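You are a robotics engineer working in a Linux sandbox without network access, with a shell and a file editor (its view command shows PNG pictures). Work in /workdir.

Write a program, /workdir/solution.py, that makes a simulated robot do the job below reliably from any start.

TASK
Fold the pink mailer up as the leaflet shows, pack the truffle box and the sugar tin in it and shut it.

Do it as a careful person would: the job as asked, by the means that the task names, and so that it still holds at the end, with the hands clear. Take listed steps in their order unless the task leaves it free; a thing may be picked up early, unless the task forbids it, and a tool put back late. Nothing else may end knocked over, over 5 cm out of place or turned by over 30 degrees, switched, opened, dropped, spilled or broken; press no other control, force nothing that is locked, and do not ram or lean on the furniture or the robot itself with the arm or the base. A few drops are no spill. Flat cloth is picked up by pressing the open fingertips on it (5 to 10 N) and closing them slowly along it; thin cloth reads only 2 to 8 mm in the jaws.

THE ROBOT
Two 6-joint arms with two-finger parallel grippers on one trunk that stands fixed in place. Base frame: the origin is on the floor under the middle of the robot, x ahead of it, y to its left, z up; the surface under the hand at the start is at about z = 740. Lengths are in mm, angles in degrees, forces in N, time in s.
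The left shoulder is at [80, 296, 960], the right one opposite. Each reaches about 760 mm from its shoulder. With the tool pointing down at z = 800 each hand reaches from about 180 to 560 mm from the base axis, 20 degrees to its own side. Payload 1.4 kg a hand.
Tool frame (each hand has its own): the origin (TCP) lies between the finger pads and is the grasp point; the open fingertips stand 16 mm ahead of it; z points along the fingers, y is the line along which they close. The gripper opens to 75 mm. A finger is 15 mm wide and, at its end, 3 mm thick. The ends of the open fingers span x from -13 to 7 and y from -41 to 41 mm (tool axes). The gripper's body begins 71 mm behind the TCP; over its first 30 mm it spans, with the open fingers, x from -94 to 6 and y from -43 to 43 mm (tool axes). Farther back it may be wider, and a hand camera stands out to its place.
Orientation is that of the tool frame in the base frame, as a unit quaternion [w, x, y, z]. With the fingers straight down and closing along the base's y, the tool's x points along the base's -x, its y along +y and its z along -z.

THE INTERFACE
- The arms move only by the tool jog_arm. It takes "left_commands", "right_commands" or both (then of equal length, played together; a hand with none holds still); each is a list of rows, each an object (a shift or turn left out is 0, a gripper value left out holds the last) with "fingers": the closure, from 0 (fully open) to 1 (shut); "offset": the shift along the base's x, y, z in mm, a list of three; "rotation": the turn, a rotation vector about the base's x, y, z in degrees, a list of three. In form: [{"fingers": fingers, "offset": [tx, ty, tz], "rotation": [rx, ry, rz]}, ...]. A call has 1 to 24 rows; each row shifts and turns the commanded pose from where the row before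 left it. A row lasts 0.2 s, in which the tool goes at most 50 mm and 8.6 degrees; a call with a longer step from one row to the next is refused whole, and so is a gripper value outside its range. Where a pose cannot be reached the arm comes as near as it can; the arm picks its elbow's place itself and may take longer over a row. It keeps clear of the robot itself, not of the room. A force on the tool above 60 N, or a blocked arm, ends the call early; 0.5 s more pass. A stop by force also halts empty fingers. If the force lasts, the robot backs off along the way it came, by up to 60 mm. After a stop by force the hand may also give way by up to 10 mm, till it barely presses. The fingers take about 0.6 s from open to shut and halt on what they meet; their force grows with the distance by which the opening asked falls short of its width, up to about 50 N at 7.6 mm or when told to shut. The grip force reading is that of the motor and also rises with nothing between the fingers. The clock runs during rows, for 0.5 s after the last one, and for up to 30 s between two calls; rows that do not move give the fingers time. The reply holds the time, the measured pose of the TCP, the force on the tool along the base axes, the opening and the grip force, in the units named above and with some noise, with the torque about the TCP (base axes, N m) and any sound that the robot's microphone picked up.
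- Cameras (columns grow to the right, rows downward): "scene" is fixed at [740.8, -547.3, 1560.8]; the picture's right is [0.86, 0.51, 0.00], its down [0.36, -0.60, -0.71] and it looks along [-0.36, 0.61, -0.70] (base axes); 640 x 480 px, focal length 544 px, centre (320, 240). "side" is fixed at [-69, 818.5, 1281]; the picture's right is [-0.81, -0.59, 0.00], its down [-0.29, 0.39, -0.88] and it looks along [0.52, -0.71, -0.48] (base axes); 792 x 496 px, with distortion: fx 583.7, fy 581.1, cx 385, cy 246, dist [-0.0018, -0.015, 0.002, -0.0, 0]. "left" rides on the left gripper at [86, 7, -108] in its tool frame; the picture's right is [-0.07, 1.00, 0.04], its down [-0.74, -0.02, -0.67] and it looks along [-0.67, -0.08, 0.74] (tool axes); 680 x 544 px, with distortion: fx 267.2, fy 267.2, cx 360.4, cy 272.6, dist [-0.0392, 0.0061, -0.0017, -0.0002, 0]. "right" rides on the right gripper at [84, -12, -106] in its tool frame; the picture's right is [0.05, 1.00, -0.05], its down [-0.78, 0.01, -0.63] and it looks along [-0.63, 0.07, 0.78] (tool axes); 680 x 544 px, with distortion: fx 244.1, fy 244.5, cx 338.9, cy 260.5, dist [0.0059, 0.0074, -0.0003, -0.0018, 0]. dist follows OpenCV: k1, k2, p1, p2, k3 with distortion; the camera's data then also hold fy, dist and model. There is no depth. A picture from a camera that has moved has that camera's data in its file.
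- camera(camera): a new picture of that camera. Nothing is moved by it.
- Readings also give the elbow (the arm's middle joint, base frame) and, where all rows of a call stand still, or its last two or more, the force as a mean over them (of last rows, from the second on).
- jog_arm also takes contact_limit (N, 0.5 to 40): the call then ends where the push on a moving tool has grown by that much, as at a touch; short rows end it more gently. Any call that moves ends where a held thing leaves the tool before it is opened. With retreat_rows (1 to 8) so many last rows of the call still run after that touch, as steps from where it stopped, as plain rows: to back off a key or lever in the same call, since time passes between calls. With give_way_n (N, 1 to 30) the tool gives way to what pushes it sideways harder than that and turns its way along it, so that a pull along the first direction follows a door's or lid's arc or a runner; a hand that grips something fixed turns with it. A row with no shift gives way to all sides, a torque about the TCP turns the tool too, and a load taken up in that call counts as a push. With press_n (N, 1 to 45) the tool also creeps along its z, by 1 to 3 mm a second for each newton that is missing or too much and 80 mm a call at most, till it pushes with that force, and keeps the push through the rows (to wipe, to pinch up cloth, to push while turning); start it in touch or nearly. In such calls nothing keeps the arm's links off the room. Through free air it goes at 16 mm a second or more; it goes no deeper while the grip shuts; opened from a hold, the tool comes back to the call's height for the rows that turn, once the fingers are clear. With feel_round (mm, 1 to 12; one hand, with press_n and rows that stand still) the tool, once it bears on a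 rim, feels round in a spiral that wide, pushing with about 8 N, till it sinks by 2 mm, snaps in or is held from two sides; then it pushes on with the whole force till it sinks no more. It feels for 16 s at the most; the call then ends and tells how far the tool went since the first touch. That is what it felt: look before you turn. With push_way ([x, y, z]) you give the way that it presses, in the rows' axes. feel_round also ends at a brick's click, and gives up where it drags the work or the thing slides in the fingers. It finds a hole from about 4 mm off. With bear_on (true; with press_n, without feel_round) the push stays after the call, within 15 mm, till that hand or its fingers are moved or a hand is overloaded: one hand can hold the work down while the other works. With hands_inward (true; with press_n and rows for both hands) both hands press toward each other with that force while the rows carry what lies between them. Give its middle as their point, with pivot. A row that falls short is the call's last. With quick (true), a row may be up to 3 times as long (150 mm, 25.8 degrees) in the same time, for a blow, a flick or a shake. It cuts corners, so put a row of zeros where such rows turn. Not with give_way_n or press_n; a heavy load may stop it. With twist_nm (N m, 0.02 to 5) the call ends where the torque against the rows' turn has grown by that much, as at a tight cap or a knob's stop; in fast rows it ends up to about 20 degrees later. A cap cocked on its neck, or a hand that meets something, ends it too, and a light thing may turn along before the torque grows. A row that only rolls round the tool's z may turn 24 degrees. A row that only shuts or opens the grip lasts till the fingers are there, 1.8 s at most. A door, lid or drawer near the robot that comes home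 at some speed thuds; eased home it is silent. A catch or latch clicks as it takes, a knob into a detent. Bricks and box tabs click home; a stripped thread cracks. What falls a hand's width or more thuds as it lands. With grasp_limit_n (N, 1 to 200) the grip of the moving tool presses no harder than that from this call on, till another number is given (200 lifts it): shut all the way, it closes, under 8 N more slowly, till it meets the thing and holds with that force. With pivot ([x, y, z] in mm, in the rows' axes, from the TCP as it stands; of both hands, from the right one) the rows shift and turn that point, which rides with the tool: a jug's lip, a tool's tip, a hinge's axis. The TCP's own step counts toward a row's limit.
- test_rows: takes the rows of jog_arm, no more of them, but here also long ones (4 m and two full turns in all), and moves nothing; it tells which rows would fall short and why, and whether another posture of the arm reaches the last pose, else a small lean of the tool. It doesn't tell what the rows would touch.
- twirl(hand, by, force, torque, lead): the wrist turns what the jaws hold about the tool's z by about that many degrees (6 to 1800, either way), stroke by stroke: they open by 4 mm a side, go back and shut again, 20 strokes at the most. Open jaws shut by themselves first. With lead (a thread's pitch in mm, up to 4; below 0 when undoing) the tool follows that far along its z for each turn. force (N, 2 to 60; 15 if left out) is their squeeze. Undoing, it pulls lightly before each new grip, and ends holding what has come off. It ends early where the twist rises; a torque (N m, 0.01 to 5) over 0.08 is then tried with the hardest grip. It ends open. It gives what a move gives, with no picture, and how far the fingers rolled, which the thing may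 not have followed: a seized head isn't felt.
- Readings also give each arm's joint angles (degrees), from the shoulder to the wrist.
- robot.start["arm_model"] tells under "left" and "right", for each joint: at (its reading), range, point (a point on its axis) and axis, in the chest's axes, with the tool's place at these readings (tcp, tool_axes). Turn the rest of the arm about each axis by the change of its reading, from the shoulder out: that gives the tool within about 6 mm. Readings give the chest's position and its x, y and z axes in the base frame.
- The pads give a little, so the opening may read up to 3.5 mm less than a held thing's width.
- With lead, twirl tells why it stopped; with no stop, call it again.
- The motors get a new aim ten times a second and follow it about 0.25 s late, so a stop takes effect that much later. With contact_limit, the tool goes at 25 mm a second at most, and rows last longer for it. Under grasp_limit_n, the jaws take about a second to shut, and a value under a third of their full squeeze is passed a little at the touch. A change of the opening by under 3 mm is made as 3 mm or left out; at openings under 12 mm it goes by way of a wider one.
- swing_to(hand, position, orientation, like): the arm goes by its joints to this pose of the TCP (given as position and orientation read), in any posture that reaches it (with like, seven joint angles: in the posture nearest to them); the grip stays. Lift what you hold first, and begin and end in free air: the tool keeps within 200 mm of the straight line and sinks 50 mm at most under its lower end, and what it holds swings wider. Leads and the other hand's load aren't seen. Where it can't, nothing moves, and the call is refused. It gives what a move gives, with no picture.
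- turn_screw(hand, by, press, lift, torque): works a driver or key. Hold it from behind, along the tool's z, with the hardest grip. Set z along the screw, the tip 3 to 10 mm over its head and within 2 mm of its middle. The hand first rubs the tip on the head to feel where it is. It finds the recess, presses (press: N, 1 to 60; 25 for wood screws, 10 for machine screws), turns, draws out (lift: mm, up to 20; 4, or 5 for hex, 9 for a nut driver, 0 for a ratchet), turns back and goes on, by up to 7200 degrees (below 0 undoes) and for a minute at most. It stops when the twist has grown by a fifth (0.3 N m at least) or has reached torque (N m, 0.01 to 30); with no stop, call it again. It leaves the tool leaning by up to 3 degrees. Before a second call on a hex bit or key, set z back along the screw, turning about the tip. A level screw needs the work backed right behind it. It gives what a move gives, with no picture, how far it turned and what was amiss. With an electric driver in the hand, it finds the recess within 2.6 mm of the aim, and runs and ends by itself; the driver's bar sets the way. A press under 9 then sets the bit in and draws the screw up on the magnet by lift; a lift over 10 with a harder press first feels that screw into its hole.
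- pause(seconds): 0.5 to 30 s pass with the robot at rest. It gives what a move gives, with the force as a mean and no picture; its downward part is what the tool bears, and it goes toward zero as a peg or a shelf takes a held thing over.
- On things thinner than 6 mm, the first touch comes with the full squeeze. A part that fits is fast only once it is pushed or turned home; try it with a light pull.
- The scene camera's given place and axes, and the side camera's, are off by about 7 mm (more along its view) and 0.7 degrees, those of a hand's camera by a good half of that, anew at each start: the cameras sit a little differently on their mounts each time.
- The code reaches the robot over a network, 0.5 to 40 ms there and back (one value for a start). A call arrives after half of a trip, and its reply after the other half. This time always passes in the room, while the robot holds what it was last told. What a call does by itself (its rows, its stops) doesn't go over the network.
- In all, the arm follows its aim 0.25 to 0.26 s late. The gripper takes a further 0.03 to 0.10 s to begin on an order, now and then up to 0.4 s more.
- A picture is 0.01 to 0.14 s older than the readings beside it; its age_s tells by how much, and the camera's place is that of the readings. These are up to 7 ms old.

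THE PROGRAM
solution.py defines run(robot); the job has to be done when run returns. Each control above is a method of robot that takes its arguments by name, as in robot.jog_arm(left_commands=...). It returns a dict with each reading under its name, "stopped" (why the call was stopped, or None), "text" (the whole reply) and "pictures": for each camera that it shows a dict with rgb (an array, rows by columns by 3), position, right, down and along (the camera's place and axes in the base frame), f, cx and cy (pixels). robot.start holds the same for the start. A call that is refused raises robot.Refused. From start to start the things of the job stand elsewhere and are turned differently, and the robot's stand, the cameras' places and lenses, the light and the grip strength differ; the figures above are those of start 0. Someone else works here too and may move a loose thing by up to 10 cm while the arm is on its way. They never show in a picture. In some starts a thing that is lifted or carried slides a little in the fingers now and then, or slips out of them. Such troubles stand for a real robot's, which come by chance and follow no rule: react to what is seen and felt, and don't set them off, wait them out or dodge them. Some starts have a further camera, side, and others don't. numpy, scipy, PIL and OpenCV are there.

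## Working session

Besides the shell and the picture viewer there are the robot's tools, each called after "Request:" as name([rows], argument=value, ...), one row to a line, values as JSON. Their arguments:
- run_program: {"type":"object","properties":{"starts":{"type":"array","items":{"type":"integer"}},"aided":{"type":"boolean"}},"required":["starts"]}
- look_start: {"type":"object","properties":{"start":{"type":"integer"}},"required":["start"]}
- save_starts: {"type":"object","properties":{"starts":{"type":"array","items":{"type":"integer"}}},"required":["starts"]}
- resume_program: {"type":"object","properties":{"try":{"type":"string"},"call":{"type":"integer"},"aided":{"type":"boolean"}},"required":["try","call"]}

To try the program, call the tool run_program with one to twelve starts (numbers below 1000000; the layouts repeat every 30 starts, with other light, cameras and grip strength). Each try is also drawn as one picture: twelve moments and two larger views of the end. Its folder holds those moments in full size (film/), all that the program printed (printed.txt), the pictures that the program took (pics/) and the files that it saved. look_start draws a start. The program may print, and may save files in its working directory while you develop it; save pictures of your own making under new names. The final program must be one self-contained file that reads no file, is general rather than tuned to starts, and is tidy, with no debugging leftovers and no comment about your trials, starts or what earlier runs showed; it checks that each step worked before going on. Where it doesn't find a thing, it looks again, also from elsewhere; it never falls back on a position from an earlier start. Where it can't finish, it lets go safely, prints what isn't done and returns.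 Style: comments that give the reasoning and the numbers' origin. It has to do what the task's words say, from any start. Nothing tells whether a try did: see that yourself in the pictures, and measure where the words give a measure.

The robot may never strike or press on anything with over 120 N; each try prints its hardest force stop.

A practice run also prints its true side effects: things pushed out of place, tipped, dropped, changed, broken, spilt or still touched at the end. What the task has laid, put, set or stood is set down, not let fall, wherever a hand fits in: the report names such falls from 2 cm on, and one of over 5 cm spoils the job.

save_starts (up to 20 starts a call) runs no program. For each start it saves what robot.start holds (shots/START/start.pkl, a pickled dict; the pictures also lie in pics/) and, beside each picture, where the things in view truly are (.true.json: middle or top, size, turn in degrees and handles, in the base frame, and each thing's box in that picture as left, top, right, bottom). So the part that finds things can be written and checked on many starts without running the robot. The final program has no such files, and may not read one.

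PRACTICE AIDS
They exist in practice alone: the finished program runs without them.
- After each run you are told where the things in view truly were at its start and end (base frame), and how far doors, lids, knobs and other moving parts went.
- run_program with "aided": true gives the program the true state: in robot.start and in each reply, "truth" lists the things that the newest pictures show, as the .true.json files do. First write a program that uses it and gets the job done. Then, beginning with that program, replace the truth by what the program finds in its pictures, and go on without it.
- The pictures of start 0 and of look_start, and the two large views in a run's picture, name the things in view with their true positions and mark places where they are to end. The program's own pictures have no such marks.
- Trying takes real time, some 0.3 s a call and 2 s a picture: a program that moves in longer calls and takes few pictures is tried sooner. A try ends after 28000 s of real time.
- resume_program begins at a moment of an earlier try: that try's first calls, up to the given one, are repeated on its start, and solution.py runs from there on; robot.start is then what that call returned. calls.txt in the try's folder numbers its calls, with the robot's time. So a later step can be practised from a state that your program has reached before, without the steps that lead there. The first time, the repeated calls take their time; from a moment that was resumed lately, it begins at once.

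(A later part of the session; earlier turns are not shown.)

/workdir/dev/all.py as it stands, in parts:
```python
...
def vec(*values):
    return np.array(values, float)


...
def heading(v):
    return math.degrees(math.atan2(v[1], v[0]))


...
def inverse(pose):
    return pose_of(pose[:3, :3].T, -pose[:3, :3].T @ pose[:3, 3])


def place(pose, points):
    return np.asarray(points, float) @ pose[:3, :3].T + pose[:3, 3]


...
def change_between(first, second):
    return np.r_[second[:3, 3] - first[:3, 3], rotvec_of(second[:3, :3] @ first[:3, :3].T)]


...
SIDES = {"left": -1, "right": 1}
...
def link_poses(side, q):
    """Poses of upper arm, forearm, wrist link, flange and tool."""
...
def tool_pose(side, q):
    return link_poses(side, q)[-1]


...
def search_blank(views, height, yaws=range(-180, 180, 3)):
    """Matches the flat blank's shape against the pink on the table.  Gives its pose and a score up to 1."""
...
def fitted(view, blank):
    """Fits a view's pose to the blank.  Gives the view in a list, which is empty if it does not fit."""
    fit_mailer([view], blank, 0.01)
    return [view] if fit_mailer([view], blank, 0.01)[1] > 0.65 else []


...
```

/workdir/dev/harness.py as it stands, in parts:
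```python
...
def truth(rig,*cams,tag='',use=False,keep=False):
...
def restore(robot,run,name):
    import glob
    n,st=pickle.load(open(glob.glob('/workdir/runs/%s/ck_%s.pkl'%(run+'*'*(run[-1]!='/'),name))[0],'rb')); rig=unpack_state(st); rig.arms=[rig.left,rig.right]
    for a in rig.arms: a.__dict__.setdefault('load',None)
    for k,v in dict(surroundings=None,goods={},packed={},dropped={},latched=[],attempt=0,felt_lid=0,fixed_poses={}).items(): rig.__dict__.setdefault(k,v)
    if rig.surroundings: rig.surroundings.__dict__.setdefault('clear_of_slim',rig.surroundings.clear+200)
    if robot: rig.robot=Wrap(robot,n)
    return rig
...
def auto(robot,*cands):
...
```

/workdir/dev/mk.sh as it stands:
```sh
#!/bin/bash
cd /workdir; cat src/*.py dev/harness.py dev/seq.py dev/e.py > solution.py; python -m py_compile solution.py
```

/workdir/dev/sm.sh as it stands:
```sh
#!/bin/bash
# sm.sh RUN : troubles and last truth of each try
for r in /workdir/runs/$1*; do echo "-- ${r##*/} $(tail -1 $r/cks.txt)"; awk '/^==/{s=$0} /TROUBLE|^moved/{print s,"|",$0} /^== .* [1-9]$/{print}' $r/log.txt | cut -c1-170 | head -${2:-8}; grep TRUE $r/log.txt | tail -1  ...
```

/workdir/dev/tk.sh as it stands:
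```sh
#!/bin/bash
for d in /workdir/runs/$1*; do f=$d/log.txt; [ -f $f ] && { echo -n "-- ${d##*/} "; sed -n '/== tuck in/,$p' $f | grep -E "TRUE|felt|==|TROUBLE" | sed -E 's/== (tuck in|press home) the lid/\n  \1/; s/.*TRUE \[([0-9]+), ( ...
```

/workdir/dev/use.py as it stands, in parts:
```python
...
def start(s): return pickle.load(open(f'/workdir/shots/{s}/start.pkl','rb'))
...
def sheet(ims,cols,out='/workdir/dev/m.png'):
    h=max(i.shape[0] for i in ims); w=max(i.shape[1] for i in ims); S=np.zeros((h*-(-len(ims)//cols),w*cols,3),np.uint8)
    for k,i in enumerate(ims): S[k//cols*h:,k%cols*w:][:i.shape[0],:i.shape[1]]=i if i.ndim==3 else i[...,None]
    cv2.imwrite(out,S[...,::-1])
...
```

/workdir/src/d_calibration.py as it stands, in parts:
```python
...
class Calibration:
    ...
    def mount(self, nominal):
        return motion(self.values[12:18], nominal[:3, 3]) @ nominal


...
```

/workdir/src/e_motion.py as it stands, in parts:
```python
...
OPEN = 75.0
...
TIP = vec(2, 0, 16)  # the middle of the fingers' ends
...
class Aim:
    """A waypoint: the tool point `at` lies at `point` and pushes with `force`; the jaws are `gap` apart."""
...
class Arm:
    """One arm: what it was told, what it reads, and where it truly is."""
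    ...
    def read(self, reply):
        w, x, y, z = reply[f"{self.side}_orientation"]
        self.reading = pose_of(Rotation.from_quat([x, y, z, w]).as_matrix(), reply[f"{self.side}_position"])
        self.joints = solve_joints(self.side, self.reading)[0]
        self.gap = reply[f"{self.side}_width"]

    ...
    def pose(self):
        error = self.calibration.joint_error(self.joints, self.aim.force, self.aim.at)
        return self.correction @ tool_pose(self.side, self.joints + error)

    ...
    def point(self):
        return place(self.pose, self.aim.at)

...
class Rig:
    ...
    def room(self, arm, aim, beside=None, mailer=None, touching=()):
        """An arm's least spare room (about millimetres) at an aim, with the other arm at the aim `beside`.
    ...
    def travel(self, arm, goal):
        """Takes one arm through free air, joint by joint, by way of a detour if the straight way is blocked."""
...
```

```bash
cd /workdir/dev; ./sm.sh 118; ./tk.sh 118; sed -n '/== fold the tuck/,/== tuck in the lid 2/p' ../runs/118_start58/log.txt | sed -E 's/ (lfe|lbe|low|lwt|liw|rfe|rbe|row|rwt|riw)=[-0-9]+//g' | cut -c1-140
```

```text
-- 118_start31 til 569 1065
 #569 TRUE [405, -3, 742] -94 fw=89 l=92 tf=88 lfe=90 low=90 lwt=94 liw=86 llw=95 rfe=90 rwt=93 riw=86 rlw=95
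-- 118_start33 til 564 1046
 #564 TRUE [415, -2, 743] -94 fw=89 l=92 tf=88 lfe=90 low=90 lwt=94 liw=86 llw=98 rfe=90 rwt=92 riw=87 rlw=94
-- 118_start34 til 581 1061
 #581 TRUE [427, 3, 734] -91 fw=89 l=92 tf=88 lfe=90 lbe=90 low=90 lwt=94 liw=86 llw=97 rfe=90 rwt=92 rlw=96
-- 118_start56 til 563 1040
== pack the sugar tin 0 | TROUBLE the hands find no room run do_job act pack pick_up choose
 #563 TRUE [420, -12, 740] -95 fw=89 l=92 lfe=90 low=90 lwt=94 liw=86 llw=98 rfe=90 row=90 rwt=91 riw=89 rlw=96
-- 118_start58 ftf1 642 1157
== tuck in the lid 0 | TROUBLE the right hand has left its path go run do_job act tuck_in track
== tuck in the lid 1
== tuck in the lid 1 | TROUBLE the right hand has left its path go run do_job act tuck_in track
== tuck in the lid 2
== tuck in the lid 2 | TROUBLE the right hand has left its path go run do_job act tuck_in track
== fold the tuck flap 1
== tuck in the lid 3
== tuck in the lid 3 | TROUBLE the right hand has left its path go run do_job act tuck_in track
 #696 TRUE [436, -6, 746] -91 fw=90 bw=90 l=-4 tf=99 lfe=90 lbe=90 low=90 lwt=95 liw=86 llw=96 rbe=90 rwt=91 rlw=95
-- 118_start59 til 628 1152
== fold the front wall 1
== lift the right inner wall 1
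== close the right side 0 | TROUBLE a move ended early: out of reach raise_back_wall set_up bring travel move follow
== close the right side 1
 #628 TRUE [440, 3, 739] -86 fw=89 l=91 tf=88 lfe=90 lbe=90 low=90 lwt=94 liw=86 llw=97 rfe=90 rbe=90 row=90 rwt=91 riw=88 rlw=98
-- 118_start31    tuck in 0 410:-8/68 410:-9/95 410:-9/120 410:-9/120 410:-1/118 410:10/113 410:16/117 410:23/120 410:30/122 410:45/119 411:62/114 411:70/114 419:70/109 403:92/88 404:92/88 felt 0.91 92.5 405:92/88 

-- 118_start33    tuck in 0 420:-8/68 420:-7/92 420:-8/115 420:-8/115 420:3/115 420:15/114 420:17/115 421:30/115 421:33/115 llw=101 422:43/115 llw=101 426:58/111 426:68/108 428:70/106 415:92/88 415:92/88 felt 0.91 92.5 415:92/88 

-- 118_start34    tuck in 0 426:-10/73 426:-9/99 426:-10/115 426:-10/115 426:-3/115 426:18/115 426:20/115 426:23/115 426:29/115 443:44/113 441:60/107 439:68/106 442:68/106 426:91/88 426:91/88 felt 0.94 92.5 427:92/88 

-- 118_start56    tuck in 0 434:-6/66 434:-5/91 434:-6/115 434:-6/115 434:8/115 434:14/114 434:17/115 434:26/114 434:34/115 434:43/115 436:56/112 436:65/112 437:69/112 420:92/88 420:92/88 felt 0.93 92.5 420:92 

-- 118_start58    tuck in 0 437:-10/65 437:-10/65 437:-19/65 437:-18/65 437:-10/65 437:-2/57 437:-6/57 TROUBLE the right hand has left its path go run do_job act tuck_in track 437:-6/57 felt 0.10 73.0    tuck in 1 437:-11/70 437:-11/96 437:-19/112 437:-19/113 437:-15/111 437:-6/102 437:-7/107 TROUBLE the right hand has left its path go run do_job act tuck_in track 437:-7/107 felt 0.13 72.0    tuck in 2 437:-9/66 437:-9/66 437:-12/66 437:-12/65 437:-5/59 437:2/51 437:4/51 437:6/54 TROUBLE the right hand has left its path go run do_job act tuck_in track 437:6/54 felt 0.15 72.0 == fold the tuck flap 1 436:-23/108 436:-5/66    tuck in 3 436:-7/77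 436:-8/97 436:-17/112 436:-16/112 436:-5/100 436:-3/99 TROUBLE the right hand has left its path go run do_job act tuck_in track 436:-3/99 felt 0.10 71.5    tuck in 4 436:-7/75 436:-8/97 436:-16/112 436:-16/111 436:-7/102 436:-4/99 TROUBLE the right hand has left its path go run do_job act tuck_in track 436:-4/99 felt 0.09 73.0 TROUBLE 5 attempts to tuck in the lid have failed <module> run main go run do_job 

-- 118_start59    tuck in 0 428:1 -8/66 428:-5/89 428:-8/110 428:-7/115 428:2/115 428:16/114 428:19/115 428:24/115 428:35/115 429:50/115 429:59/115 432:67/114 440:68/114 440:91/88 440:91/88 felt 0.93 92.5 440:91/88 

== fold the tuck flap 0
 room 5 set_up
 ('0', '-3 l fw f(-10,3)') [-54.1 -59. ] [6.2 -0. -7.9]
#498 look rl [422. -5.9] -91.1
 #499 near l [-60.1 -60. 58.8] err [-1.4 -1. -1.1] push [-0. -0.1 -0.2] w 30.1
 #500 hold l [-53.4 -59.5 47. ] err [-0.7 -1.4 -1. ] push [-0.2 -0. -2.9] w 2.6
 #501 hold l [-51. -59.3 49. ] err [1.8 -1.3 1. ] push [-0.2 0.2 -15.1] w 2.6
 #504 r [13.2 78.3 171.2] err [3.2 -0. -0.4] push [-1.5 4.6 -1.3] w 2.0
 #505 r [13.8 79. 171.5] err [3.8 0.6 -0.2] push [-1.6 6.8 -2.5] w 2.0
 #506 r [13.8 79. 171.5] err [3.8 0.6 -0.2] push [-1.6 6.8 -2.5] w 2.0
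 #507 TRUE [437, -6, 746] -91 fw=90 bw=85 l=-27 tf=111 llw=97 rlw=95
#512 look rl [419.6 -7.8] -91.4 l=-8(+0) tf=67(+2)
 #513 TRUE [437, -6, 746] -91 fw=90 bw=90 l=-8 tf=65 llw=97 rlw=95
== tuck in the lid 0
 room 5 set_up
 ('0', '4 l lwt f(5,14); 5 l liw f(5,14); 5 r own [28 50 29 79 25 -57]') [-88. -38.] [8.2 -0. -5.7]
#518 look rl [420.4 -7.6] -91.3
 #519 near l [-86.8 -38.9 76.9] err [1.2 -0.9 -0.3] push [-0.7 -0.1 0.6] w 21.6
 #520 hold l [-88.9 -37.1 68.3] err [0.3 -0.1 -1.7] push [-0.5 -0.3 -2.9] w 21.5
 #521 hold l [-86.2 -42.2 69.3] err [3.1 -5.1 -0.7] push [-1.3 0. -17.5] w 21.5
 #522 r [24.6 35.5 204.3] err [-0.4 -1.9 -0.8] push [0.1 0.2 0.1] w 54.0
 #523 TRUE [437, -6, 746] -91 fw=90 bw=90 l=-10 tf=65 llw=97 rlw=95
 #524 r [26.3 26.4 183.6] err [1.3 -4.3 -3.7] push [0.3 0.2 -0.3] w 58.0
 #525 TRUE [437, -6, 746] -91 fw=90 bw=90 l=-10 tf=65 llw=97 rlw=95
 #526 r [26.5 45.9 173.2] err [1.5 14. 4.9] push [-0.3 -0.5 -2.4] w 53.1
 #527 TRUE [437, -6, 746] -91 fw=90 bw=90 l=-19 tf=65 llw=97 rlw=95
 #528 r [25.1 43.6 174.4] err [0.1 11.7 6.2] push [-0.3 -1.7 -2.7] w 53.1
 #529 TRUE [437, -6, 746] -91 fw=90 bw=90 l=-18 tf=65 llw=97 rlw=95
 #530 r [23.9 28. 177.5] err [-1.1 12.9 15.3] push [-1.6 -2. -6.6] w 48.3
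 #531 TRUE [437, -6, 746] -91 fw=90 bw=90 l=-10 tf=65 llw=97 rlw=95
 #532 r [23.2 9.2 177.9] err [-1.8 9.6 24.6] push [-3.7 -3.1 -12.5] w 48.4
 #533 TRUE [437, -6, 746] -91 fw=90 bw=91 l=-2 tf=57 llw=97 rlw=95
 #534 r [22.1 14.8 173. ] err [-2.9 29. 31.1] push [-4.6 -2.3 -14. ] w 48.4
 #535 TRUE [437, -6, 746] -91 fw=90 bw=91 l=-6 tf=57 llw=97 rlw=95
TROUBLE the right hand has left its path go run do_job act tuck_in track
 #536 TRUE [437, -6, 746] -91 fw=90 bw=91 l=-6 tf=57 llw=97 rlw=95
#549 look lr [418.6 -7.9] -91.5 l=-8(+1) tf=57(-0)
felt 0.10 73.0
== tuck in the lid 1
#553 look rl [421.4 -6.5] -91.2
 #554 near l [-87.8 -37.7 76.8] err [0.2 0.3 -0.4] push [-0.3 -0.2 0.3] w 21.7
 #555 hold l [-88.8 -38.4 68.5] err [-0.6 -0.1 -1.5] push [-0. -0. -2.8] w 21.7
 #556 hold l [-87.1 -39.8 70.6] err [1.1 -1.5 0.6] push [-0.2 0.2 -18.2] w 21.7
 #557 r [40.6 35.9 213.6] err [0.6 -5.1 2.2] push [-0. 0.4 -0.3] w 50.2
 #558 TRUE [437, -6, 746] -91 fw=90 bw=91 l=-11 tf=70 llw=97 rlw=95
 #559 r [41.6 22.8 188.4] err [1.6 -7.4 -2.6] push [0.2 0.7 -1.2] w 55.3
 #560 TRUE [437, -6, 746] -91 fw=90 bw=91 l=-11 tf=96 llw=97 rlw=95
 #561 r [40.2 40.1 174.8] err [0.2 9.3 6.9] push [-0.9 1.5 -4.7] w 55.3
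 #562 TRUE [437, -6, 746] -91 fw=90 bw=90 l=-19 tf=112 llw=97 rlw=95
 #563 r [39.2 39.7 175.1] err [-0.8 8.9 7.1] push [-0.8 0.5 -5.3] w 55.3
 #564 TRUE [437, -6, 746] -91 fw=90 bw=90 l=-19 tf=113 llw=97 rlw=95
 #565 r [37. 32.7 175. ] err [-3. 18.4 13.2] push [-1.2 -1.1 -7.6] w 47.4
 #566 TRUE [437, -6, 746] -91 fw=90 bw=90 l=-15 tf=111 llw=97 rlw=95
 #567 r [36.4 11.5 177.2] err [-3.6 12.4 24.3] push [-2.4 -2.7 -12.1] w 47.5
 #568 TRUE [437, -6, 746] -91 fw=90 bw=90 l=-6 tf=102 llw=97 rlw=95
 #569 r [35.7 13.5 172.6] err [-4.3 28.1 31. ] push [-3.5 -2.2 -13.5] w 47.5
 #570 TRUE [437, -6, 746] -91 fw=90 bw=90 l=-7 tf=107 llw=97 rlw=95
TROUBLE the right hand has left its path go run do_job act tuck_in track
 #571 TRUE [437, -6, 746] -91 fw=90 bw=90 l=-7 tf=107 llw=97 rlw=95
#584 look lr [418.8 -7.7] -91.4 l=-8(+1) tf=67(+1)
felt 0.13 72.0
== tuck in the lid 2
== fold the tuck flap 1
 room 5 set_up
 ('0', '-3 l fw f(4,5); 6 l tf link-1') [-54.1 -59. ] [6.2 -0. -7.9]
 travel r -2 ends 45 35 at 34/37 19 l llw h(-34,-68); 22 l tf h(-82,-68); 28 r tf f(5,14)
#626 look rl [417.8 -7.7] -91.3
 #627 near l [-59.5 -61. 59.2] err [-0.8 -2. -0.7] push [-0.2 -0.1 0.4] w 29.9
 #628 hold l [-53.9 -60.1 45.9] err [-0.6 -3.1 -2.1] push [-0.6 -0.1 -1.7] w 2.6
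 #629 hold l [-51.6 -59.8 47.7] err [1.8 -2.9 -0.3] push [-0.7 0.1 -14.2] w 2.6
 #632 r [11.9 75.3 178. ] err [1.9 -3. 6.3] push [-4.2 8.3 -2.2] w 2.0
 #633 r [11.9 74.9 178.1] err [1.9 -3.4 6.4] push [-4.6 11.7 -3.8] w 2.0
 #634 r [11.9 74.9 178.2] err [1.9 -3.4 6.5] push [-4.6 11.7 -3.8] w 2.0
 #635 r [11.9 74.9 178.2] err [1.9 -3.4 6.5] push [-4.6 11.7 -3.8] w 2.0
 #636 TRUE [436, -6, 746] -91 fw=90 bw=85 l=-23 tf=108 llw=96 rlw=95
#641 look rl [418.9 -7.6] -91.2 l=-4(+0) tf=68(+2)
 #642 TRUE [436, -6, 746] -91 fw=90 bw=90 l=-5 tf=66 llw=96 rlw=95
== tuck in the lid 3
 travel r -1 ends 20 9 at 53/54 9 r own [30 49 32 76 25 -55]
#647 look rl [419.5 -7.4] -91.1
 #648 near l [-87.6 -40. 76.7] err [0.4 -2. -0.5] push [-0.1 0.3 -0.1] w 21.6
 #649 hold l [-89.8 -38.8 68.7] err [-1.4 -2.9 -1.3] push [0.6 0.4 -3.5] w 21.6
 #650 hold l [-87.6 -39.5 70.9] err [0.9 -3.6 0.9] push [0.3 0.5 -18.7] w 21.6
 #651 r [8.8 23.4 205.8] err [-1.2 -4.6 2.9] push [-0.5 0.8 -0.7] w 54.1
 #652 TRUE [436, -6, 746] -91 fw=90 bw=90 l=-7 tf=77 llw=96 rlw=95
 #653 r [9.3 19.7 185.3] err [-0.7 -3. 0.5] push [-0.2 1. -2.4] w 57.1
 #654 TRUE [436, -6, 746] -91 fw=90 bw=90 l=-8 tf=97 llw=96 rlw=95
 #655 r [8.8 41.5 175. ] err [-1.2 16.3 8.8] push [-0.2 0.2 -4.8] w 52.4
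 #656 TRUE [436, -6, 746] -91 fw=90 bw=89 l=-17 tf=112 llw=96 rlw=95
 #657 r [6.4 40.1 175.8] err [-3.6 14.8 9.5] push [0.1 -1.2 -5.4] w 52.4
 #658 TRUE [436, -6, 746] -91 fw=90 bw=89 l=-16 tf=112 llw=96 rlw=95
 #659 r [5.9 17. 180. ] err [-4.1 6.7 20.2] push [-0.9 -2.2 -9.5] w 47.6
 #660 TRUE [436, -6, 746] -91 fw=90 bw=90 l=-5 tf=100 llw=96 rlw=95
 #661 r [5.1 10.3 178.2] err [-4.9 13.9 27.1] push [-2.4 -2.1 -12.9] w 47.6
 #662 TRUE [436, -6, 746] -91 fw=90 bw=90 l=-3 tf=99 llw=96 rlw=95
TROUBLE the right hand has left its path go run do_job act tuck_in track
 #663 TRUE [436, -6, 746] -91 fw=90 bw=90 l=-3 tf=99 llw=96 rlw=95
#676 look lr [418.2 -7.6] -91.2 l=-4(+1) tf=67(+0)
felt 0.10 71.5
== tuck in the lid 4
#680 look rl [419.7 -7.6] -91.1
 #681 near l [-89.4 -39.4 77. ] err [-1.4 -1.4 -0.2] push [0.8 0.3 -0.7] w 21.9
 #682 hold l [-87. -37.6 68.6] err [-0.4 -1.1 -1.4] push [-0.1 -0.1 -3. ] w 21.9
 #683 hold l [-84. -41. 69.6] err [2.6 -4.5 -0.4] push [-1.2 0.1 -17.2] w 21.9
 #684 r [9.6 24.7 206.2] err [-0.4 -3.9 2.5] push [-0.3 0.7 -0.9] w 53.6
 #685 TRUE [436, -6, 746] -91 fw=90 bw=91 l=-7 tf=75 llw=96 rlw=95
 #686 r [9.6 19.2 185.4] err [-0.4 -3.6 0.1] push [0. 0.7 -2.1] w 56.7
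 #687 TRUE [436, -6, 746] -91 fw=90 bw=90 l=-8 tf=97 llw=96 rlw=95
 #688 r [8.2 40. 175.3] err [-1.8 14.7 9.1] push [-0.2 0.3 -4.5] w 52.9
 #689 TRUE [436, -6, 746] -91 fw=90 bw=89 l=-16 tf=112 llw=96 rlw=95
 #690 r [7.3 40. 175.6] err [-2.7 14.7 9.3] push [-0.2 -1. -5.5] w 52.9
 #691 TRUE [436, -6, 746] -91 fw=90 bw=89 l=-16 tf=111 llw=96 rlw=95
 #692 r [5.5 20.4 180. ] err [-4.5 10.1 20.2] push [-1.3 -2.1 -9.9] w 48.1
 #693 TRUE [436, -6, 746] -91 fw=90 bw=90 l=-7 tf=102 llw=96 rlw=95
 #694 r [5. 10.5 178.5] err [-5. 14.1 27.4] push [-2.9 -1.8 -13.6] w 48.1
 #695 TRUE [436, -6, 746] -91 fw=90 bw=90 l=-4 tf=99 llw=96 rlw=95
TROUBLE the right hand has left its path go run do_job act tuck_in track
 #696 TRUE [436, -6, 746] -91 fw=90 bw=90 l=-4 tf=99 llw=96 rlw=95
#709 look lr [418.2 -7.5] -91.3 l=-5(+1) tf=67(+0)
felt 0.09 73.0
TROUBLE 5 attempts to tuck in the lid have failed <module> run main go run do_job
```

```bash
cd /workdir/dev; cat > t.py <<'E'
from use import *
r='/workdir/runs/118_start58/'
fs=[r+'p%d_right.jpg'%n for n in (523,525,527,531,533,652,654,656,660)]
r='/workdir/runs/118_start33/'
fs+=sorted(glob.glob(r+'p5*_right.jpg'))[-15:-9:2]
print(fs[-3:])
sheet([cv2.imread(f)[60:460,120:600,::-1] for f in fs],4)
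E
python t.py; grep -A12 "== tuck in" ../runs/118_start33/log.txt | cut -c1-120; tail -3 ../runs/118_start58/notes.txt; tail -1 ../runs/118_start33/notes.txt
```

```text
['/workdir/runs/118_start33/p522_right.jpg', '/workdir/runs/118_start33/p526_right.jpg', '/workdir/runs/118_start33/p530_right.jpg']
== tuck in the lid 0
#517 look rl [424.1 -1.3] -90.9
 #518 near l [-88.6 -38.9 76.4] err [-0.6 -0.9 -0.8] push [-0.1 -0.1 0.3] w 21.6
 #519 hold l [-88.3 -38.5 69. ] err [-0.9 -1.4 -1. ] push [-0.4 -0.3 -2.2] w 21.6
 #520 hold l [-87.2 -36.4 72.2] err [0.2 0.7 2.2] push [0. -0.1 -18.4] w 21.6
 #521 r [39.5 34.1 207. ] err [-0.5 -1. 1.9] push [-0.1 0.2 -0.5] w 54.0
 #522 TRUE [420, 3, 743] -90 fw=90 bw=91 l=-8 tf=68 lfe=90 lbe=90 low=90 lwt=93 liw=86 llw=98 rwt=92 rlw=94
 #523 r [40.6 27.8 186.8] err [0.6 -0.6 -0.2] push [-0.4 0.2 -2.5] w 57.0
 #524 TRUE [420, 3, 743] -90 fw=90 bw=91 l=-7 tf=92 lfe=90 lbe=90 low=90 lwt=94 liw=86 llw=98 rwt=92 rlw=94
 #525 r [41.1 32. 168.5] err [1.1 2.1 0.8] push [-0.4 1. -3.7] w 53.2
 #526 TRUE [420, 4, 743] -91 fw=90 bw=90 l=-8 tf=115 lfe=90 lbe=90 low=90 lwt=95 liw=86 llw=98 rwt=92 rlw=94
 #527 r [40.2 31.1 168.8] err [0.2 1.1 1.1] push [-0.6 1. -4. ] w 53.2
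 #528 TRUE [420, 4, 743] -91 fw=90 bw=90 l=-8 tf=115 lfe=90 lbe=90 low=90 lwt=95 liw=86 llw=98 rwt=92 rlw=94
{'sign': 1, 'across': 10, 'slant': 38, 'turn': 80} [-54.1 -59. ] [ 6.2 -0.  -7.9]
 [-88. -38.] [ 8.2 -0.  -5.7]
 [-88. -38.] [ 8.2 -0.  -5.7]
 [-88. -38.] [ 8.2 -0.  -5.7]
```

View /workdir/dev/m.png

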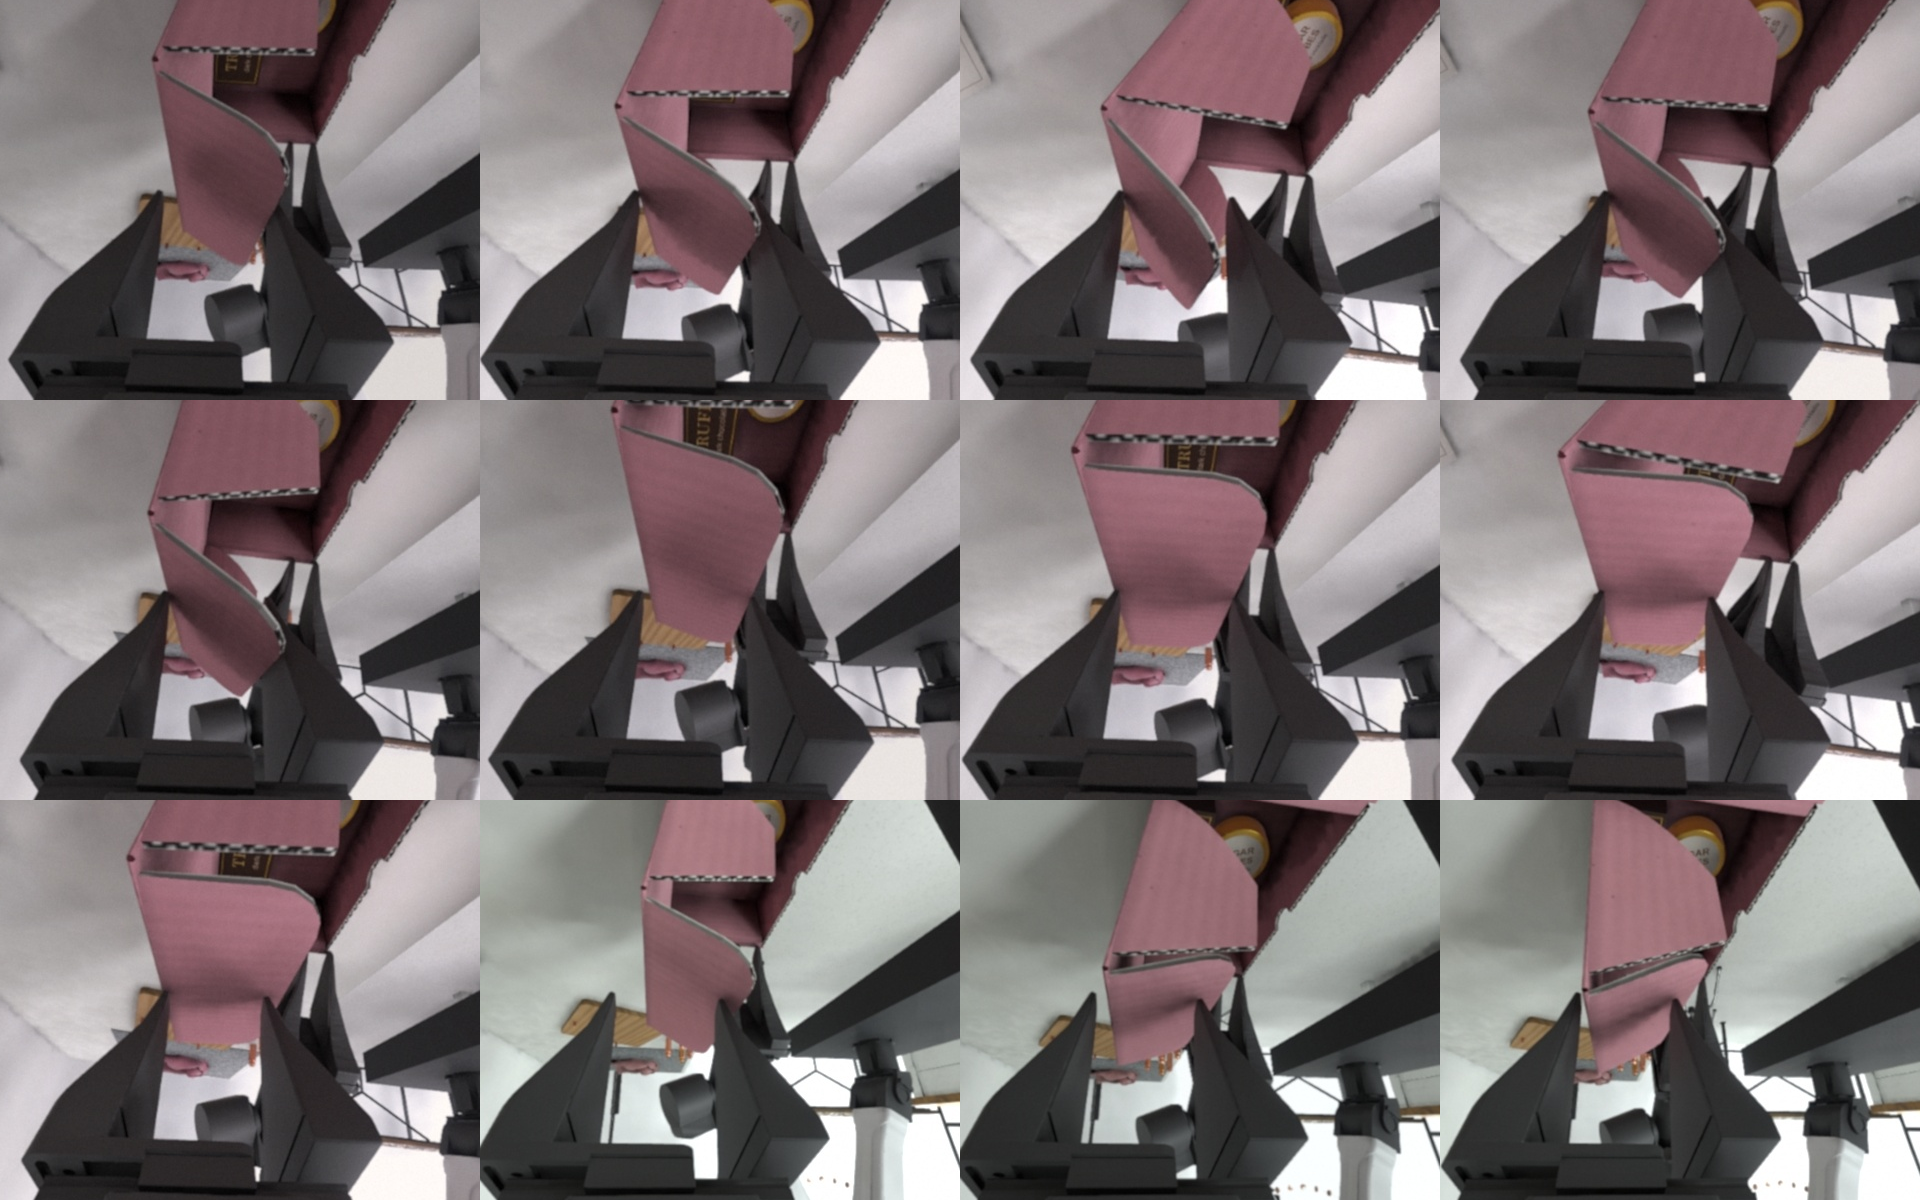

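```bash
cd /workdir/dev; grep -n -i "short" ../runs/118_start59/texts.txt | cut -c1-330 | head; cat > t.py <<'E'
from use import *
import os
for s in sorted(map(int,os.listdir('/workdir/shots')))[:12]:
    st=start(s); o=[]
    for side in SIDES:
        a=Arm(side,st); j=np.array(st[side+'_joint angles']); o+=[a.joints,j]
    print(s,*o[2:],st['chest position'])
for r in sorted(glob.glob('/workdir/runs/118*')):
    rig=restore(None,r.split('/')[-1]+'/','cal')
    for a in rig.arms: print(r[-2:],a.side[0],a.calibration.offsets,a.calibration.give*10,a.calibration.values[18:])
print(start(0)['arm_model']['right'])
E
python t.py
```

```text
411:364 right hand out of reach, approached as far as the arm can: row 16 (row 16: joint 4 at its end (1 is at the shoulder); short by 7.0 mm and 0.0 degrees)
0 [-19.6   6.   98.7  75.4  -0.8 -19.4] [-19.6   6.    0.   98.7  75.5  90.8 -19.5] [-0.1, -0.0, 960.0]
1 [35.3 23.6 82.4 74.  -0.2 35.2] [35.3 23.6  0.  82.5 73.9 90.1 35.2] [0.1, -0.1, 959.9]
2 [-13.3   7.1 104.   69.1  -1.  -12.9] [-13.3   7.    0.  104.   69.   90.9 -13. ] [-0.1, -0.0, 960.0]
3 [-25.5   5.2  95.   79.9  -0.9 -25.3] [-25.4   5.2   0.   95.   79.8  91.  -25.4] [-0.0, -0.0, 960.1]
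4 [32.4 17.9 83.3 77.6  0.5 32.3] [32.4 18.   0.  83.3 77.6 89.5 32.3] [-0.0, -0.1, 960.0]
5 [12.8  8.9 89.9 81.1  0.3 12.9] [12.7  9.   0.  89.9 81.1 89.6 12.8] [-0.1, 0.0, 960.0]
6 [-38.4  24.8  80.4  74.3  -1.2 -38.1] [-38.4  24.7   0.   80.6  74.2  91.2 -38.2] [0.2, 0.0, 960.1]
7 [-39.4  24.4  81.2  73.6  -0.4 -39.3] [-39.4  24.4   0.   81.2  73.6  90.4 -39.3] [0.1, 0.1, 960.1]
8 [47.4 23.6 80.3 76.  -0.5 47.3] [47.4 23.7  0.  80.2 76.1 90.4 47.2] [0.1, -0.0, 960.0]
9 [-15.7  27.1  79.6  73.4  -0.6 -15.6] [-15.6  27.3   0.   79.5  73.5  90.7 -15.6] [-0.1, -0.0, 959.9]
10 [49.  26.8 78.5 74.5  0.3 48.9] [49.  26.8  0.  78.5 74.4 89.7 48.9] [0.2, 0.1, 959.8]
11 [44.8 18.5 88.1 72.4  0.6 44.7] [44.9 18.5  0.  88.1 72.4 89.5 44.7] [-0.2, 0.1, 959.9]
31 l [ 0.5  0.8 -0.1 -1.3 -2.5 -1.6] [0.5 0.6 0.9 6.  8.1 8. ] [-0.7  4.2 -0.3 -0.1 -0.7  0. ]
31 r [-0.7  0.7  0.8 -1.   2.3  1.9] [0.5 0.7 0.9 4.6 7.7 7.9] [ 0.7 -4.2  0.3 -0.2 -1.2 -0. ]
33 l [-0.5 -0.3 -0.1 -3.  -0.6 -0.2] [0.5 0.8 0.9 5.3 8.  8. ] [-3.8  1.6  0.5 -0.2 -0.2 -0. ]
33 r [-0.7  0.6 -0.5  0.7 -0.2  0.9] [0.5 0.7 1.  5.6 7.4 8.1] [ 3.8 -1.6 -0.5  0.2 -0.7 -0. ]
34 l [-0.7  0.6  0.   0.6  1.2  1.9] [0.5 0.7 0.9 6.1 8.3 8.1] [-4.   0.5  0.4 -0.4 -0.8 -0. ]
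34 r [-0.4  0.3  1.   2.9  0.6  1.1] [0.5 0.7 1.  6.  8.5 8. ] [ 4.  -0.5 -0.4  0.1 -1.1 -0. ]
56 l [-0.4 -0.1  0.4 -2.2  1.6 -1.3] [0.5 0.7 0.9 6.2 8.1 8. ] [ 0.6  1.  -1.7 -0.4 -0.6 -0. ]
56 r [ 0.6  0.5 -0.2 -2.7 -1.6  3.1] [0.5 0.7 1.  7.  7.7 8.1] [-0.6 -1.   1.7  0.1 -0.3  0. ]
58 l [-0.5  0.5  0.5  2.   1.1 -3.4] [0.5 0.7 1.  5.2 8.  8. ] [-3.9  2.2  0.9 -0.2 -1.2 -0. ]
58 r [-0.5 -0.1  0.7  5.5  1.5 -0.1] [0.5 0.8 0.9 4.7 7.3 8. ] [ 3.9 -2.2 -0.9 -0.3 -0.7 -0. ]
59 l [ 0.2  0.4 -0.5  0.8 -1.3 -0.7] [0.5 0.7 1.  6.  7.6 8. ] [ 1.1  2.   1.   0.1 -0.5  0. ]
59 r [ 0.1  0.4  0.3 -0.6 -0.5  2.2] [0.5 0.7 1.  7.  7.6 7.9] [-1.1 -2.  -1.  -0.1 -1.3  0. ]
{'at': [-19.64, 5.99, 0.0, 98.74, 75.46, 90.8, -19.47], 'range': [[-148.0, 173.0], [-88.0, 118.0], [0.0, 0.0], [2.0, 175.0], [-88.0, 88.0], [2.0, 178.0], [-118.0, 118.0]], 'point': [[60.0, -300.0, -40.9], [78.8, -306.7, 0.0], [78.8, -306.7, 0.0], [104.8, -316.0, 262.6], [342.3, -400.7, 258.3], [379.3, -414.0, 184.1], [341.8, -401.1, 149.0]], 'axis': [[0.0, 0.0, 1.0], [0.3362, 0.9418, 0.0], [0.0, 0.0, 0.0], [0.3362, 0.9418, 0.0], [0.3362, 0.9418, 0.0], [-0.9418, 0.3362, 0.0034], [-0.0079, -0.012, -0.9999]], 'slides': [False, False, False, False, False, False, False], 'tcp': [296.8, -402.5, 18.3], 'tool_axes': [[-1.0, 0.003, 0.0078], [0.0029, 0.9999, -0.012], [-0.0079, -0.012, -0.9999]]}
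```

```bash
cd /workdir/dev; head -2 ../runs/118_start58/cks.txt; cat > e.py <<'E'
def main(robot):
    rig=auto(robot,'118:cal'); arm=rig.right; out=[]
    for a in rig.arms: a.read(robot.start)
    for q1,z,pitch,q5,q6 in ((20,230,75,25,-60),(40,200,88,0,30),(0,260,60,30,-90),(45,330,80,0,0),(30,150,55,20,0)):
        for q3 in (115,95,75,60,50,42,35,29,23,18):
            best=None
            for q2 in np.arange(-20,90,1.):
                q=vec(q1,q2,q3,pitch+90-q2-q3,q5,q6); P=tool_pose('right',q)
                e=abs(link_poses('right',q)[2][2,3]-(rig.table+z+200))
                if best is None or e<best[0]: best=(e,q,P)
            e,q,P=best; aim=Aim(place(P,TIP),P[:3,:3],OPEN)
            if e>10 or rig.room(arm,aim,rig.left.aim)<0 or aim.point[2]<rig.table+70: continue
            try: rig.travel(arm,aim)
            except Trouble as t: print(t); continue
            view=rig.view(arm); yaw=round(heading(rig.mailer.axes[:,0]))
            seen_=search_blank([view],rig.mailer.middle[2],range(yaw-9,yaw+10,3))[0]
            view.pose,view.doubt=rig.mailer.pose@inverse(seen_)@view.pose,vec(8,8,8,2,2,2)
            if fitted(view,rig.mailer):
                T=view.pose@inverse(arm.calibration.mount(view.mount)); out.append((view.joints,T))
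                print(view.joints,change_between(arm.pose,T))
    pickle.dump((out,rig.mailer.pose),open('ext.pkl','wb')); print(rig.mailer.middle,rig.robot.truth['pink mailer'])
E
./mk.sh
```

```text
cal 61 106
llbe 89 147
```

Request:
resume_program(try="118_start58", call=61, aided=true)

```text
start 58: the program ran to its end; ended at 192 s after 80 calls; force stops 0; side effects: none; picture: runs/119_start58/film.png
truly, at the start (base frame, mm): pink mailer middle [374.0, -47.0, 746.0], turned -113.0 degrees; truffle box middle [559.0, 214.0, 755.0], turned -7.0 degrees; pink mailer inside top [377.0, -49.0, 747.0], turned -113.0 degrees; sugar tin middle [484.0, -395.0, 754.0], turned -111.0 degrees; copper post middle [364.0, 511.0, 775.0], turned 7.0 degrees; copper post middle [318.0, 467.0, 775.0], turned -9.0 degrees; copper post middle [341.0, 354.0, 775.0], turned -60.0 degrees; copper post middle [338.0, 614.0, 775.0], turned 12.0 degrees; pink mailer right outer wall middle [325.0, -164.0, 746.0], turned to -0.0 degrees (shut 90.0, open 0.0); pink mailer right wall top middle [311.0, -198.0, 746.0], turned to 0.0 degrees (shut 90.0, open 0.0); pink mailer right inner wall middle [297.0, -232.0, 746.0], turned to 0.0 degrees (shut 90.0, open 0.0); pink mailer right front ear middle [245.0, -119.0, 746.0], turned to -0.0 degrees (shut 90.0, open 0.0); napkin holder middle [538.0, 494.0, 759.0], turned -105.0 degrees; pink mailer right back ear middle [413.0, -190.0, 746.0], turned to 0.0 degrees (shut 90.0, open 0.0); pink mailer front wall middle [289.0, -12.0, 746.0], turned to 0.0 degrees (shut 90.0, open 0.0); pink mailer back wall middle [459.0, -83.0, 746.0], turned to -0.0 degrees (shut 90.0, open 0.0)
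truly, at the end (base frame, mm): pink mailer middle [374.0, -47.0, 746.0], turned -113.0 degrees; truffle box middle [559.0, 214.0, 755.0], turned -7.0 degrees; pink mailer inside top [377.0, -49.0, 747.0], turned -113.0 degrees; sugar tin middle [484.0, -395.0, 754.0], turned -111.0 degrees; pink mailer left back ear middle [503.0, 25.0, 746.0], turned to 0.0 degrees (shut 90.0, open 0.0); pink mailer left lid wing middle [585.0, -19.0, 746.0], turned to 0.0 degrees (shut 90.0, open 0.0); copper post middle [341.0, 354.0, 775.0], turned -60.0 degrees; pink mailer left wall top middle [437.0, 104.0, 746.0], turned to -0.0 degrees (shut 90.0, open 0.0); pink mailer left inner wall middle [451.0, 138.0, 746.0], turned to -0.0 degrees (shut 90.0, open 0.0); pink mailer left outer wall middle [423.0, 70.0, 746.0], turned to 0.0 degrees (shut 90.0, open 0.0); pink mailer back wall middle [459.0, -83.0, 746.0], turned to -0.0 degrees (shut 90.0, open 0.0); pink mailer lid middle [543.0, -118.0, 746.0], turned to 0.0 degrees (shut 90.0, open 0.0); copper post middle [318.0, 467.0, 775.0], turned -9.0 degrees; copper post middle [364.0, 511.0, 775.0], turned 7.0 degrees; pink mailer tuck flap middle [624.0, -151.0, 746.0], turned to -0.0 degrees (shut 90.0, open 0.0); pink mailer left front ear middle [334.0, 95.0, 746.0], turned to 0.0 degrees (shut 90.0, open 0.0)
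truly, parts that move: pink mailer right outer wall turns from 90 (shut) to 0 (open) degrees: -0 at the start, -0 to -0 on the way, 0 at the end; pink mailer right wall top turns from 90 (shut) to 0 (open) degrees: 0 at the start, 0 to 0 on the way, -0 at the end; pink mailer right inner wall turns from 90 (shut) to 0 (open) degrees: 0 at the start, 0 to 0 on the way, -0 at the end; pink mailer right front ear turns from 90 (shut) to 0 (open) degrees: -0 at the start, -0 to -0 on the way, 0 at the end; pink mailer right back ear turns from 90 (shut) to 0 (open) degrees: 0 at the start, 0 to 0 on the way, 0 at the end; pink mailer front wall turns from 90 (shut) to 0 (open) degrees: 0 at the start, 0 to 0 on the way, 0 at the end; pink mailer back wall turns from 90 (shut) to 0 (open) degrees: -0 at the start, -0 to -0 on the way, -0 at the end; pink mailer left inner wall turns from 90 (shut) to 0 (open) degrees: -0 at the start, -0 to -0 on the way, -0 at the end
 -59.8] [ 1.4 -1.7  1.   0.2 -0.  -0.1]
[ 20.6  30.3  75.   53.1  24.4 -59.8] [ 1.1 -0.3  0.3  0.1 -0.  -0.2]
[ 20.5  39.   61.2  58.2  24.2 -60.1] [-4.5 -1.4 -0.8  0.2  0.3 -0.3]
[ 20.6  45.5  50.2  62.9  24.3 -59.5] [-9.2 -1.9 -1.4  0.2  0.4 -0.5]
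[ 20.6  49.3  42.7  66.6  24.3 -59.7] [-12.4  -1.9  -2.3   0.2   0.6  -0.5]
[ 20.6  53.4  35.7  69.5  24.2 -59.6] [-15.5  -2.1  -2.9   0.3   0.7  -0.5]
[ 20.7  56.   30.1  72.5  24.2 -59.6] [-17.2  -2.8  -3.8   0.3   0.8  -0.6]
[ 20.8  58.1  26.1  74.4  24.2 -59.6] [-18.6  -2.8  -3.9   0.3   0.9  -0.6]
[ 20.8  60.4  22.5  75.7  24.1 -59.5] [-20.4  -2.8  -4.6   0.3   0.9  -0.7]
[41.4 20.8 96.6 54.4 -1.  31. ] [ 2.5 -2.7  1.6  0.4  0.1 -0.1]
[41.1 34.  76.1 61.7 -1.1 30.6] [ 2.8 -0.6  0.5  0.1  0.1 -0.3]
[40.9 43.5 60.1 68.3 -1.1 30.4] [ 2.8 -0.6  0.3 -0.1  0.2 -0.3]
[40.6 49.2 50.4 72.1 -1.1 30.2] [-2.1 -1.5  0.  -0.2  0.5 -0.4]
[40.9 53.1 42.6 76.1 -1.2 30.7] [-5.6 -1.  -0.8 -0.3  0.7 -0.6]
[40.7 57.2 35.4 79.  -0.8 30.7] [-9.4 -1.5 -1.1 -0.3  0.9 -0.7]
[40.7 61.1 27.8 81.  -1.  30.4] [-11.6  -1.   -1.5  -0.1   0.8  -0.8]
[  1.4  -8.8 116.1  37.1  28.5 -88.9] [-0.4  0.8  1.2  0.1 -0.2  0. ]
[  1.   10.   96.4  37.1  28.8 -89.3] [-1.   0.5  1.8  0.2 -0.3  0. ]
[  0.9  24.9  76.3  42.4  28.8 -89.4] [-2.1  0.4  1.1  0.2 -0.3 -0.1]
[  0.8  35.   61.3  47.6  28.9 -89.6] [-8.1 -0.  -0.2  0.3  0.  -0.3]
[  0.9  40.8  51.8  51.1  28.7 -89.5] [-12.1  -1.   -1.4   0.3   0.2  -0.4]
[  0.9  45.8  43.6  54.2  28.8 -89.5] [-15.6  -0.5  -3.1   0.3   0.5  -0.4]
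[  0.7  48.8  36.7  58.2  28.9 -89.6] [-17.8  -1.   -4.1   0.3   0.6  -0.5]
[  0.8  52.7  30.9  60.1  28.8 -89.6] [-20.2  -3.   -4.7   0.4   0.7  -0.7]
[  0.7  54.5  27.6  61.8  28.9 -89.7] [-21.6  -1.4  -5.9   0.4   0.8  -0.6]
[  0.7  55.5  25.2  63.3  29.2 -89.8] [-22.4  -1.5  -6.1   0.4   0.8  -0.5]
[45.4 14.5 75.4 74.2 -0.2 -0. ] [ 1.5 -3.9  0.6  0.5  0.2  0.1]
[45.7 24.1 60.6 78.8 -0.6  0.4] [ 1.6 -3.4  1.   0.5  0.2  0.1]
[ 31.2  15.2 115.5   7.8  18.8   1.1] [ 2.4  1.3 -0.   0.2  0.1  0.2]
[31.  29.1 95.7 13.3 19.   0.9] [ 2.9  0.3  0.6  0.1 -0.  -0.1]
[30.8 41.1 75.4 21.7 19.1  0.8] [ 2.4 -1.   0.5  0.1 -0.1 -0.2]
[30.6 50.  60.8 27.4 19.3  0.5] [-3.  -1.8 -0.9  0.   0.2 -0.4]
[30.6 55.3 50.6 32.2 19.4  0.6] [-6.6 -1.4 -1.7 -0.   0.7 -0.2]
[30.6 59.2 42.6 36.4 19.3  0.5] [-8.7 -2.2 -2.6 -0.   1.1 -0.2]
[354.9 -48.8 749.1] {'name': 'pink mailer', 'centre': [374.0, -47.0, 746.0], 'size': [186.0, 118.0, 3.0], 'yaw': -113.0, 'tilt': 0, 'foot_top_z': [744.0, 747.0]}
```

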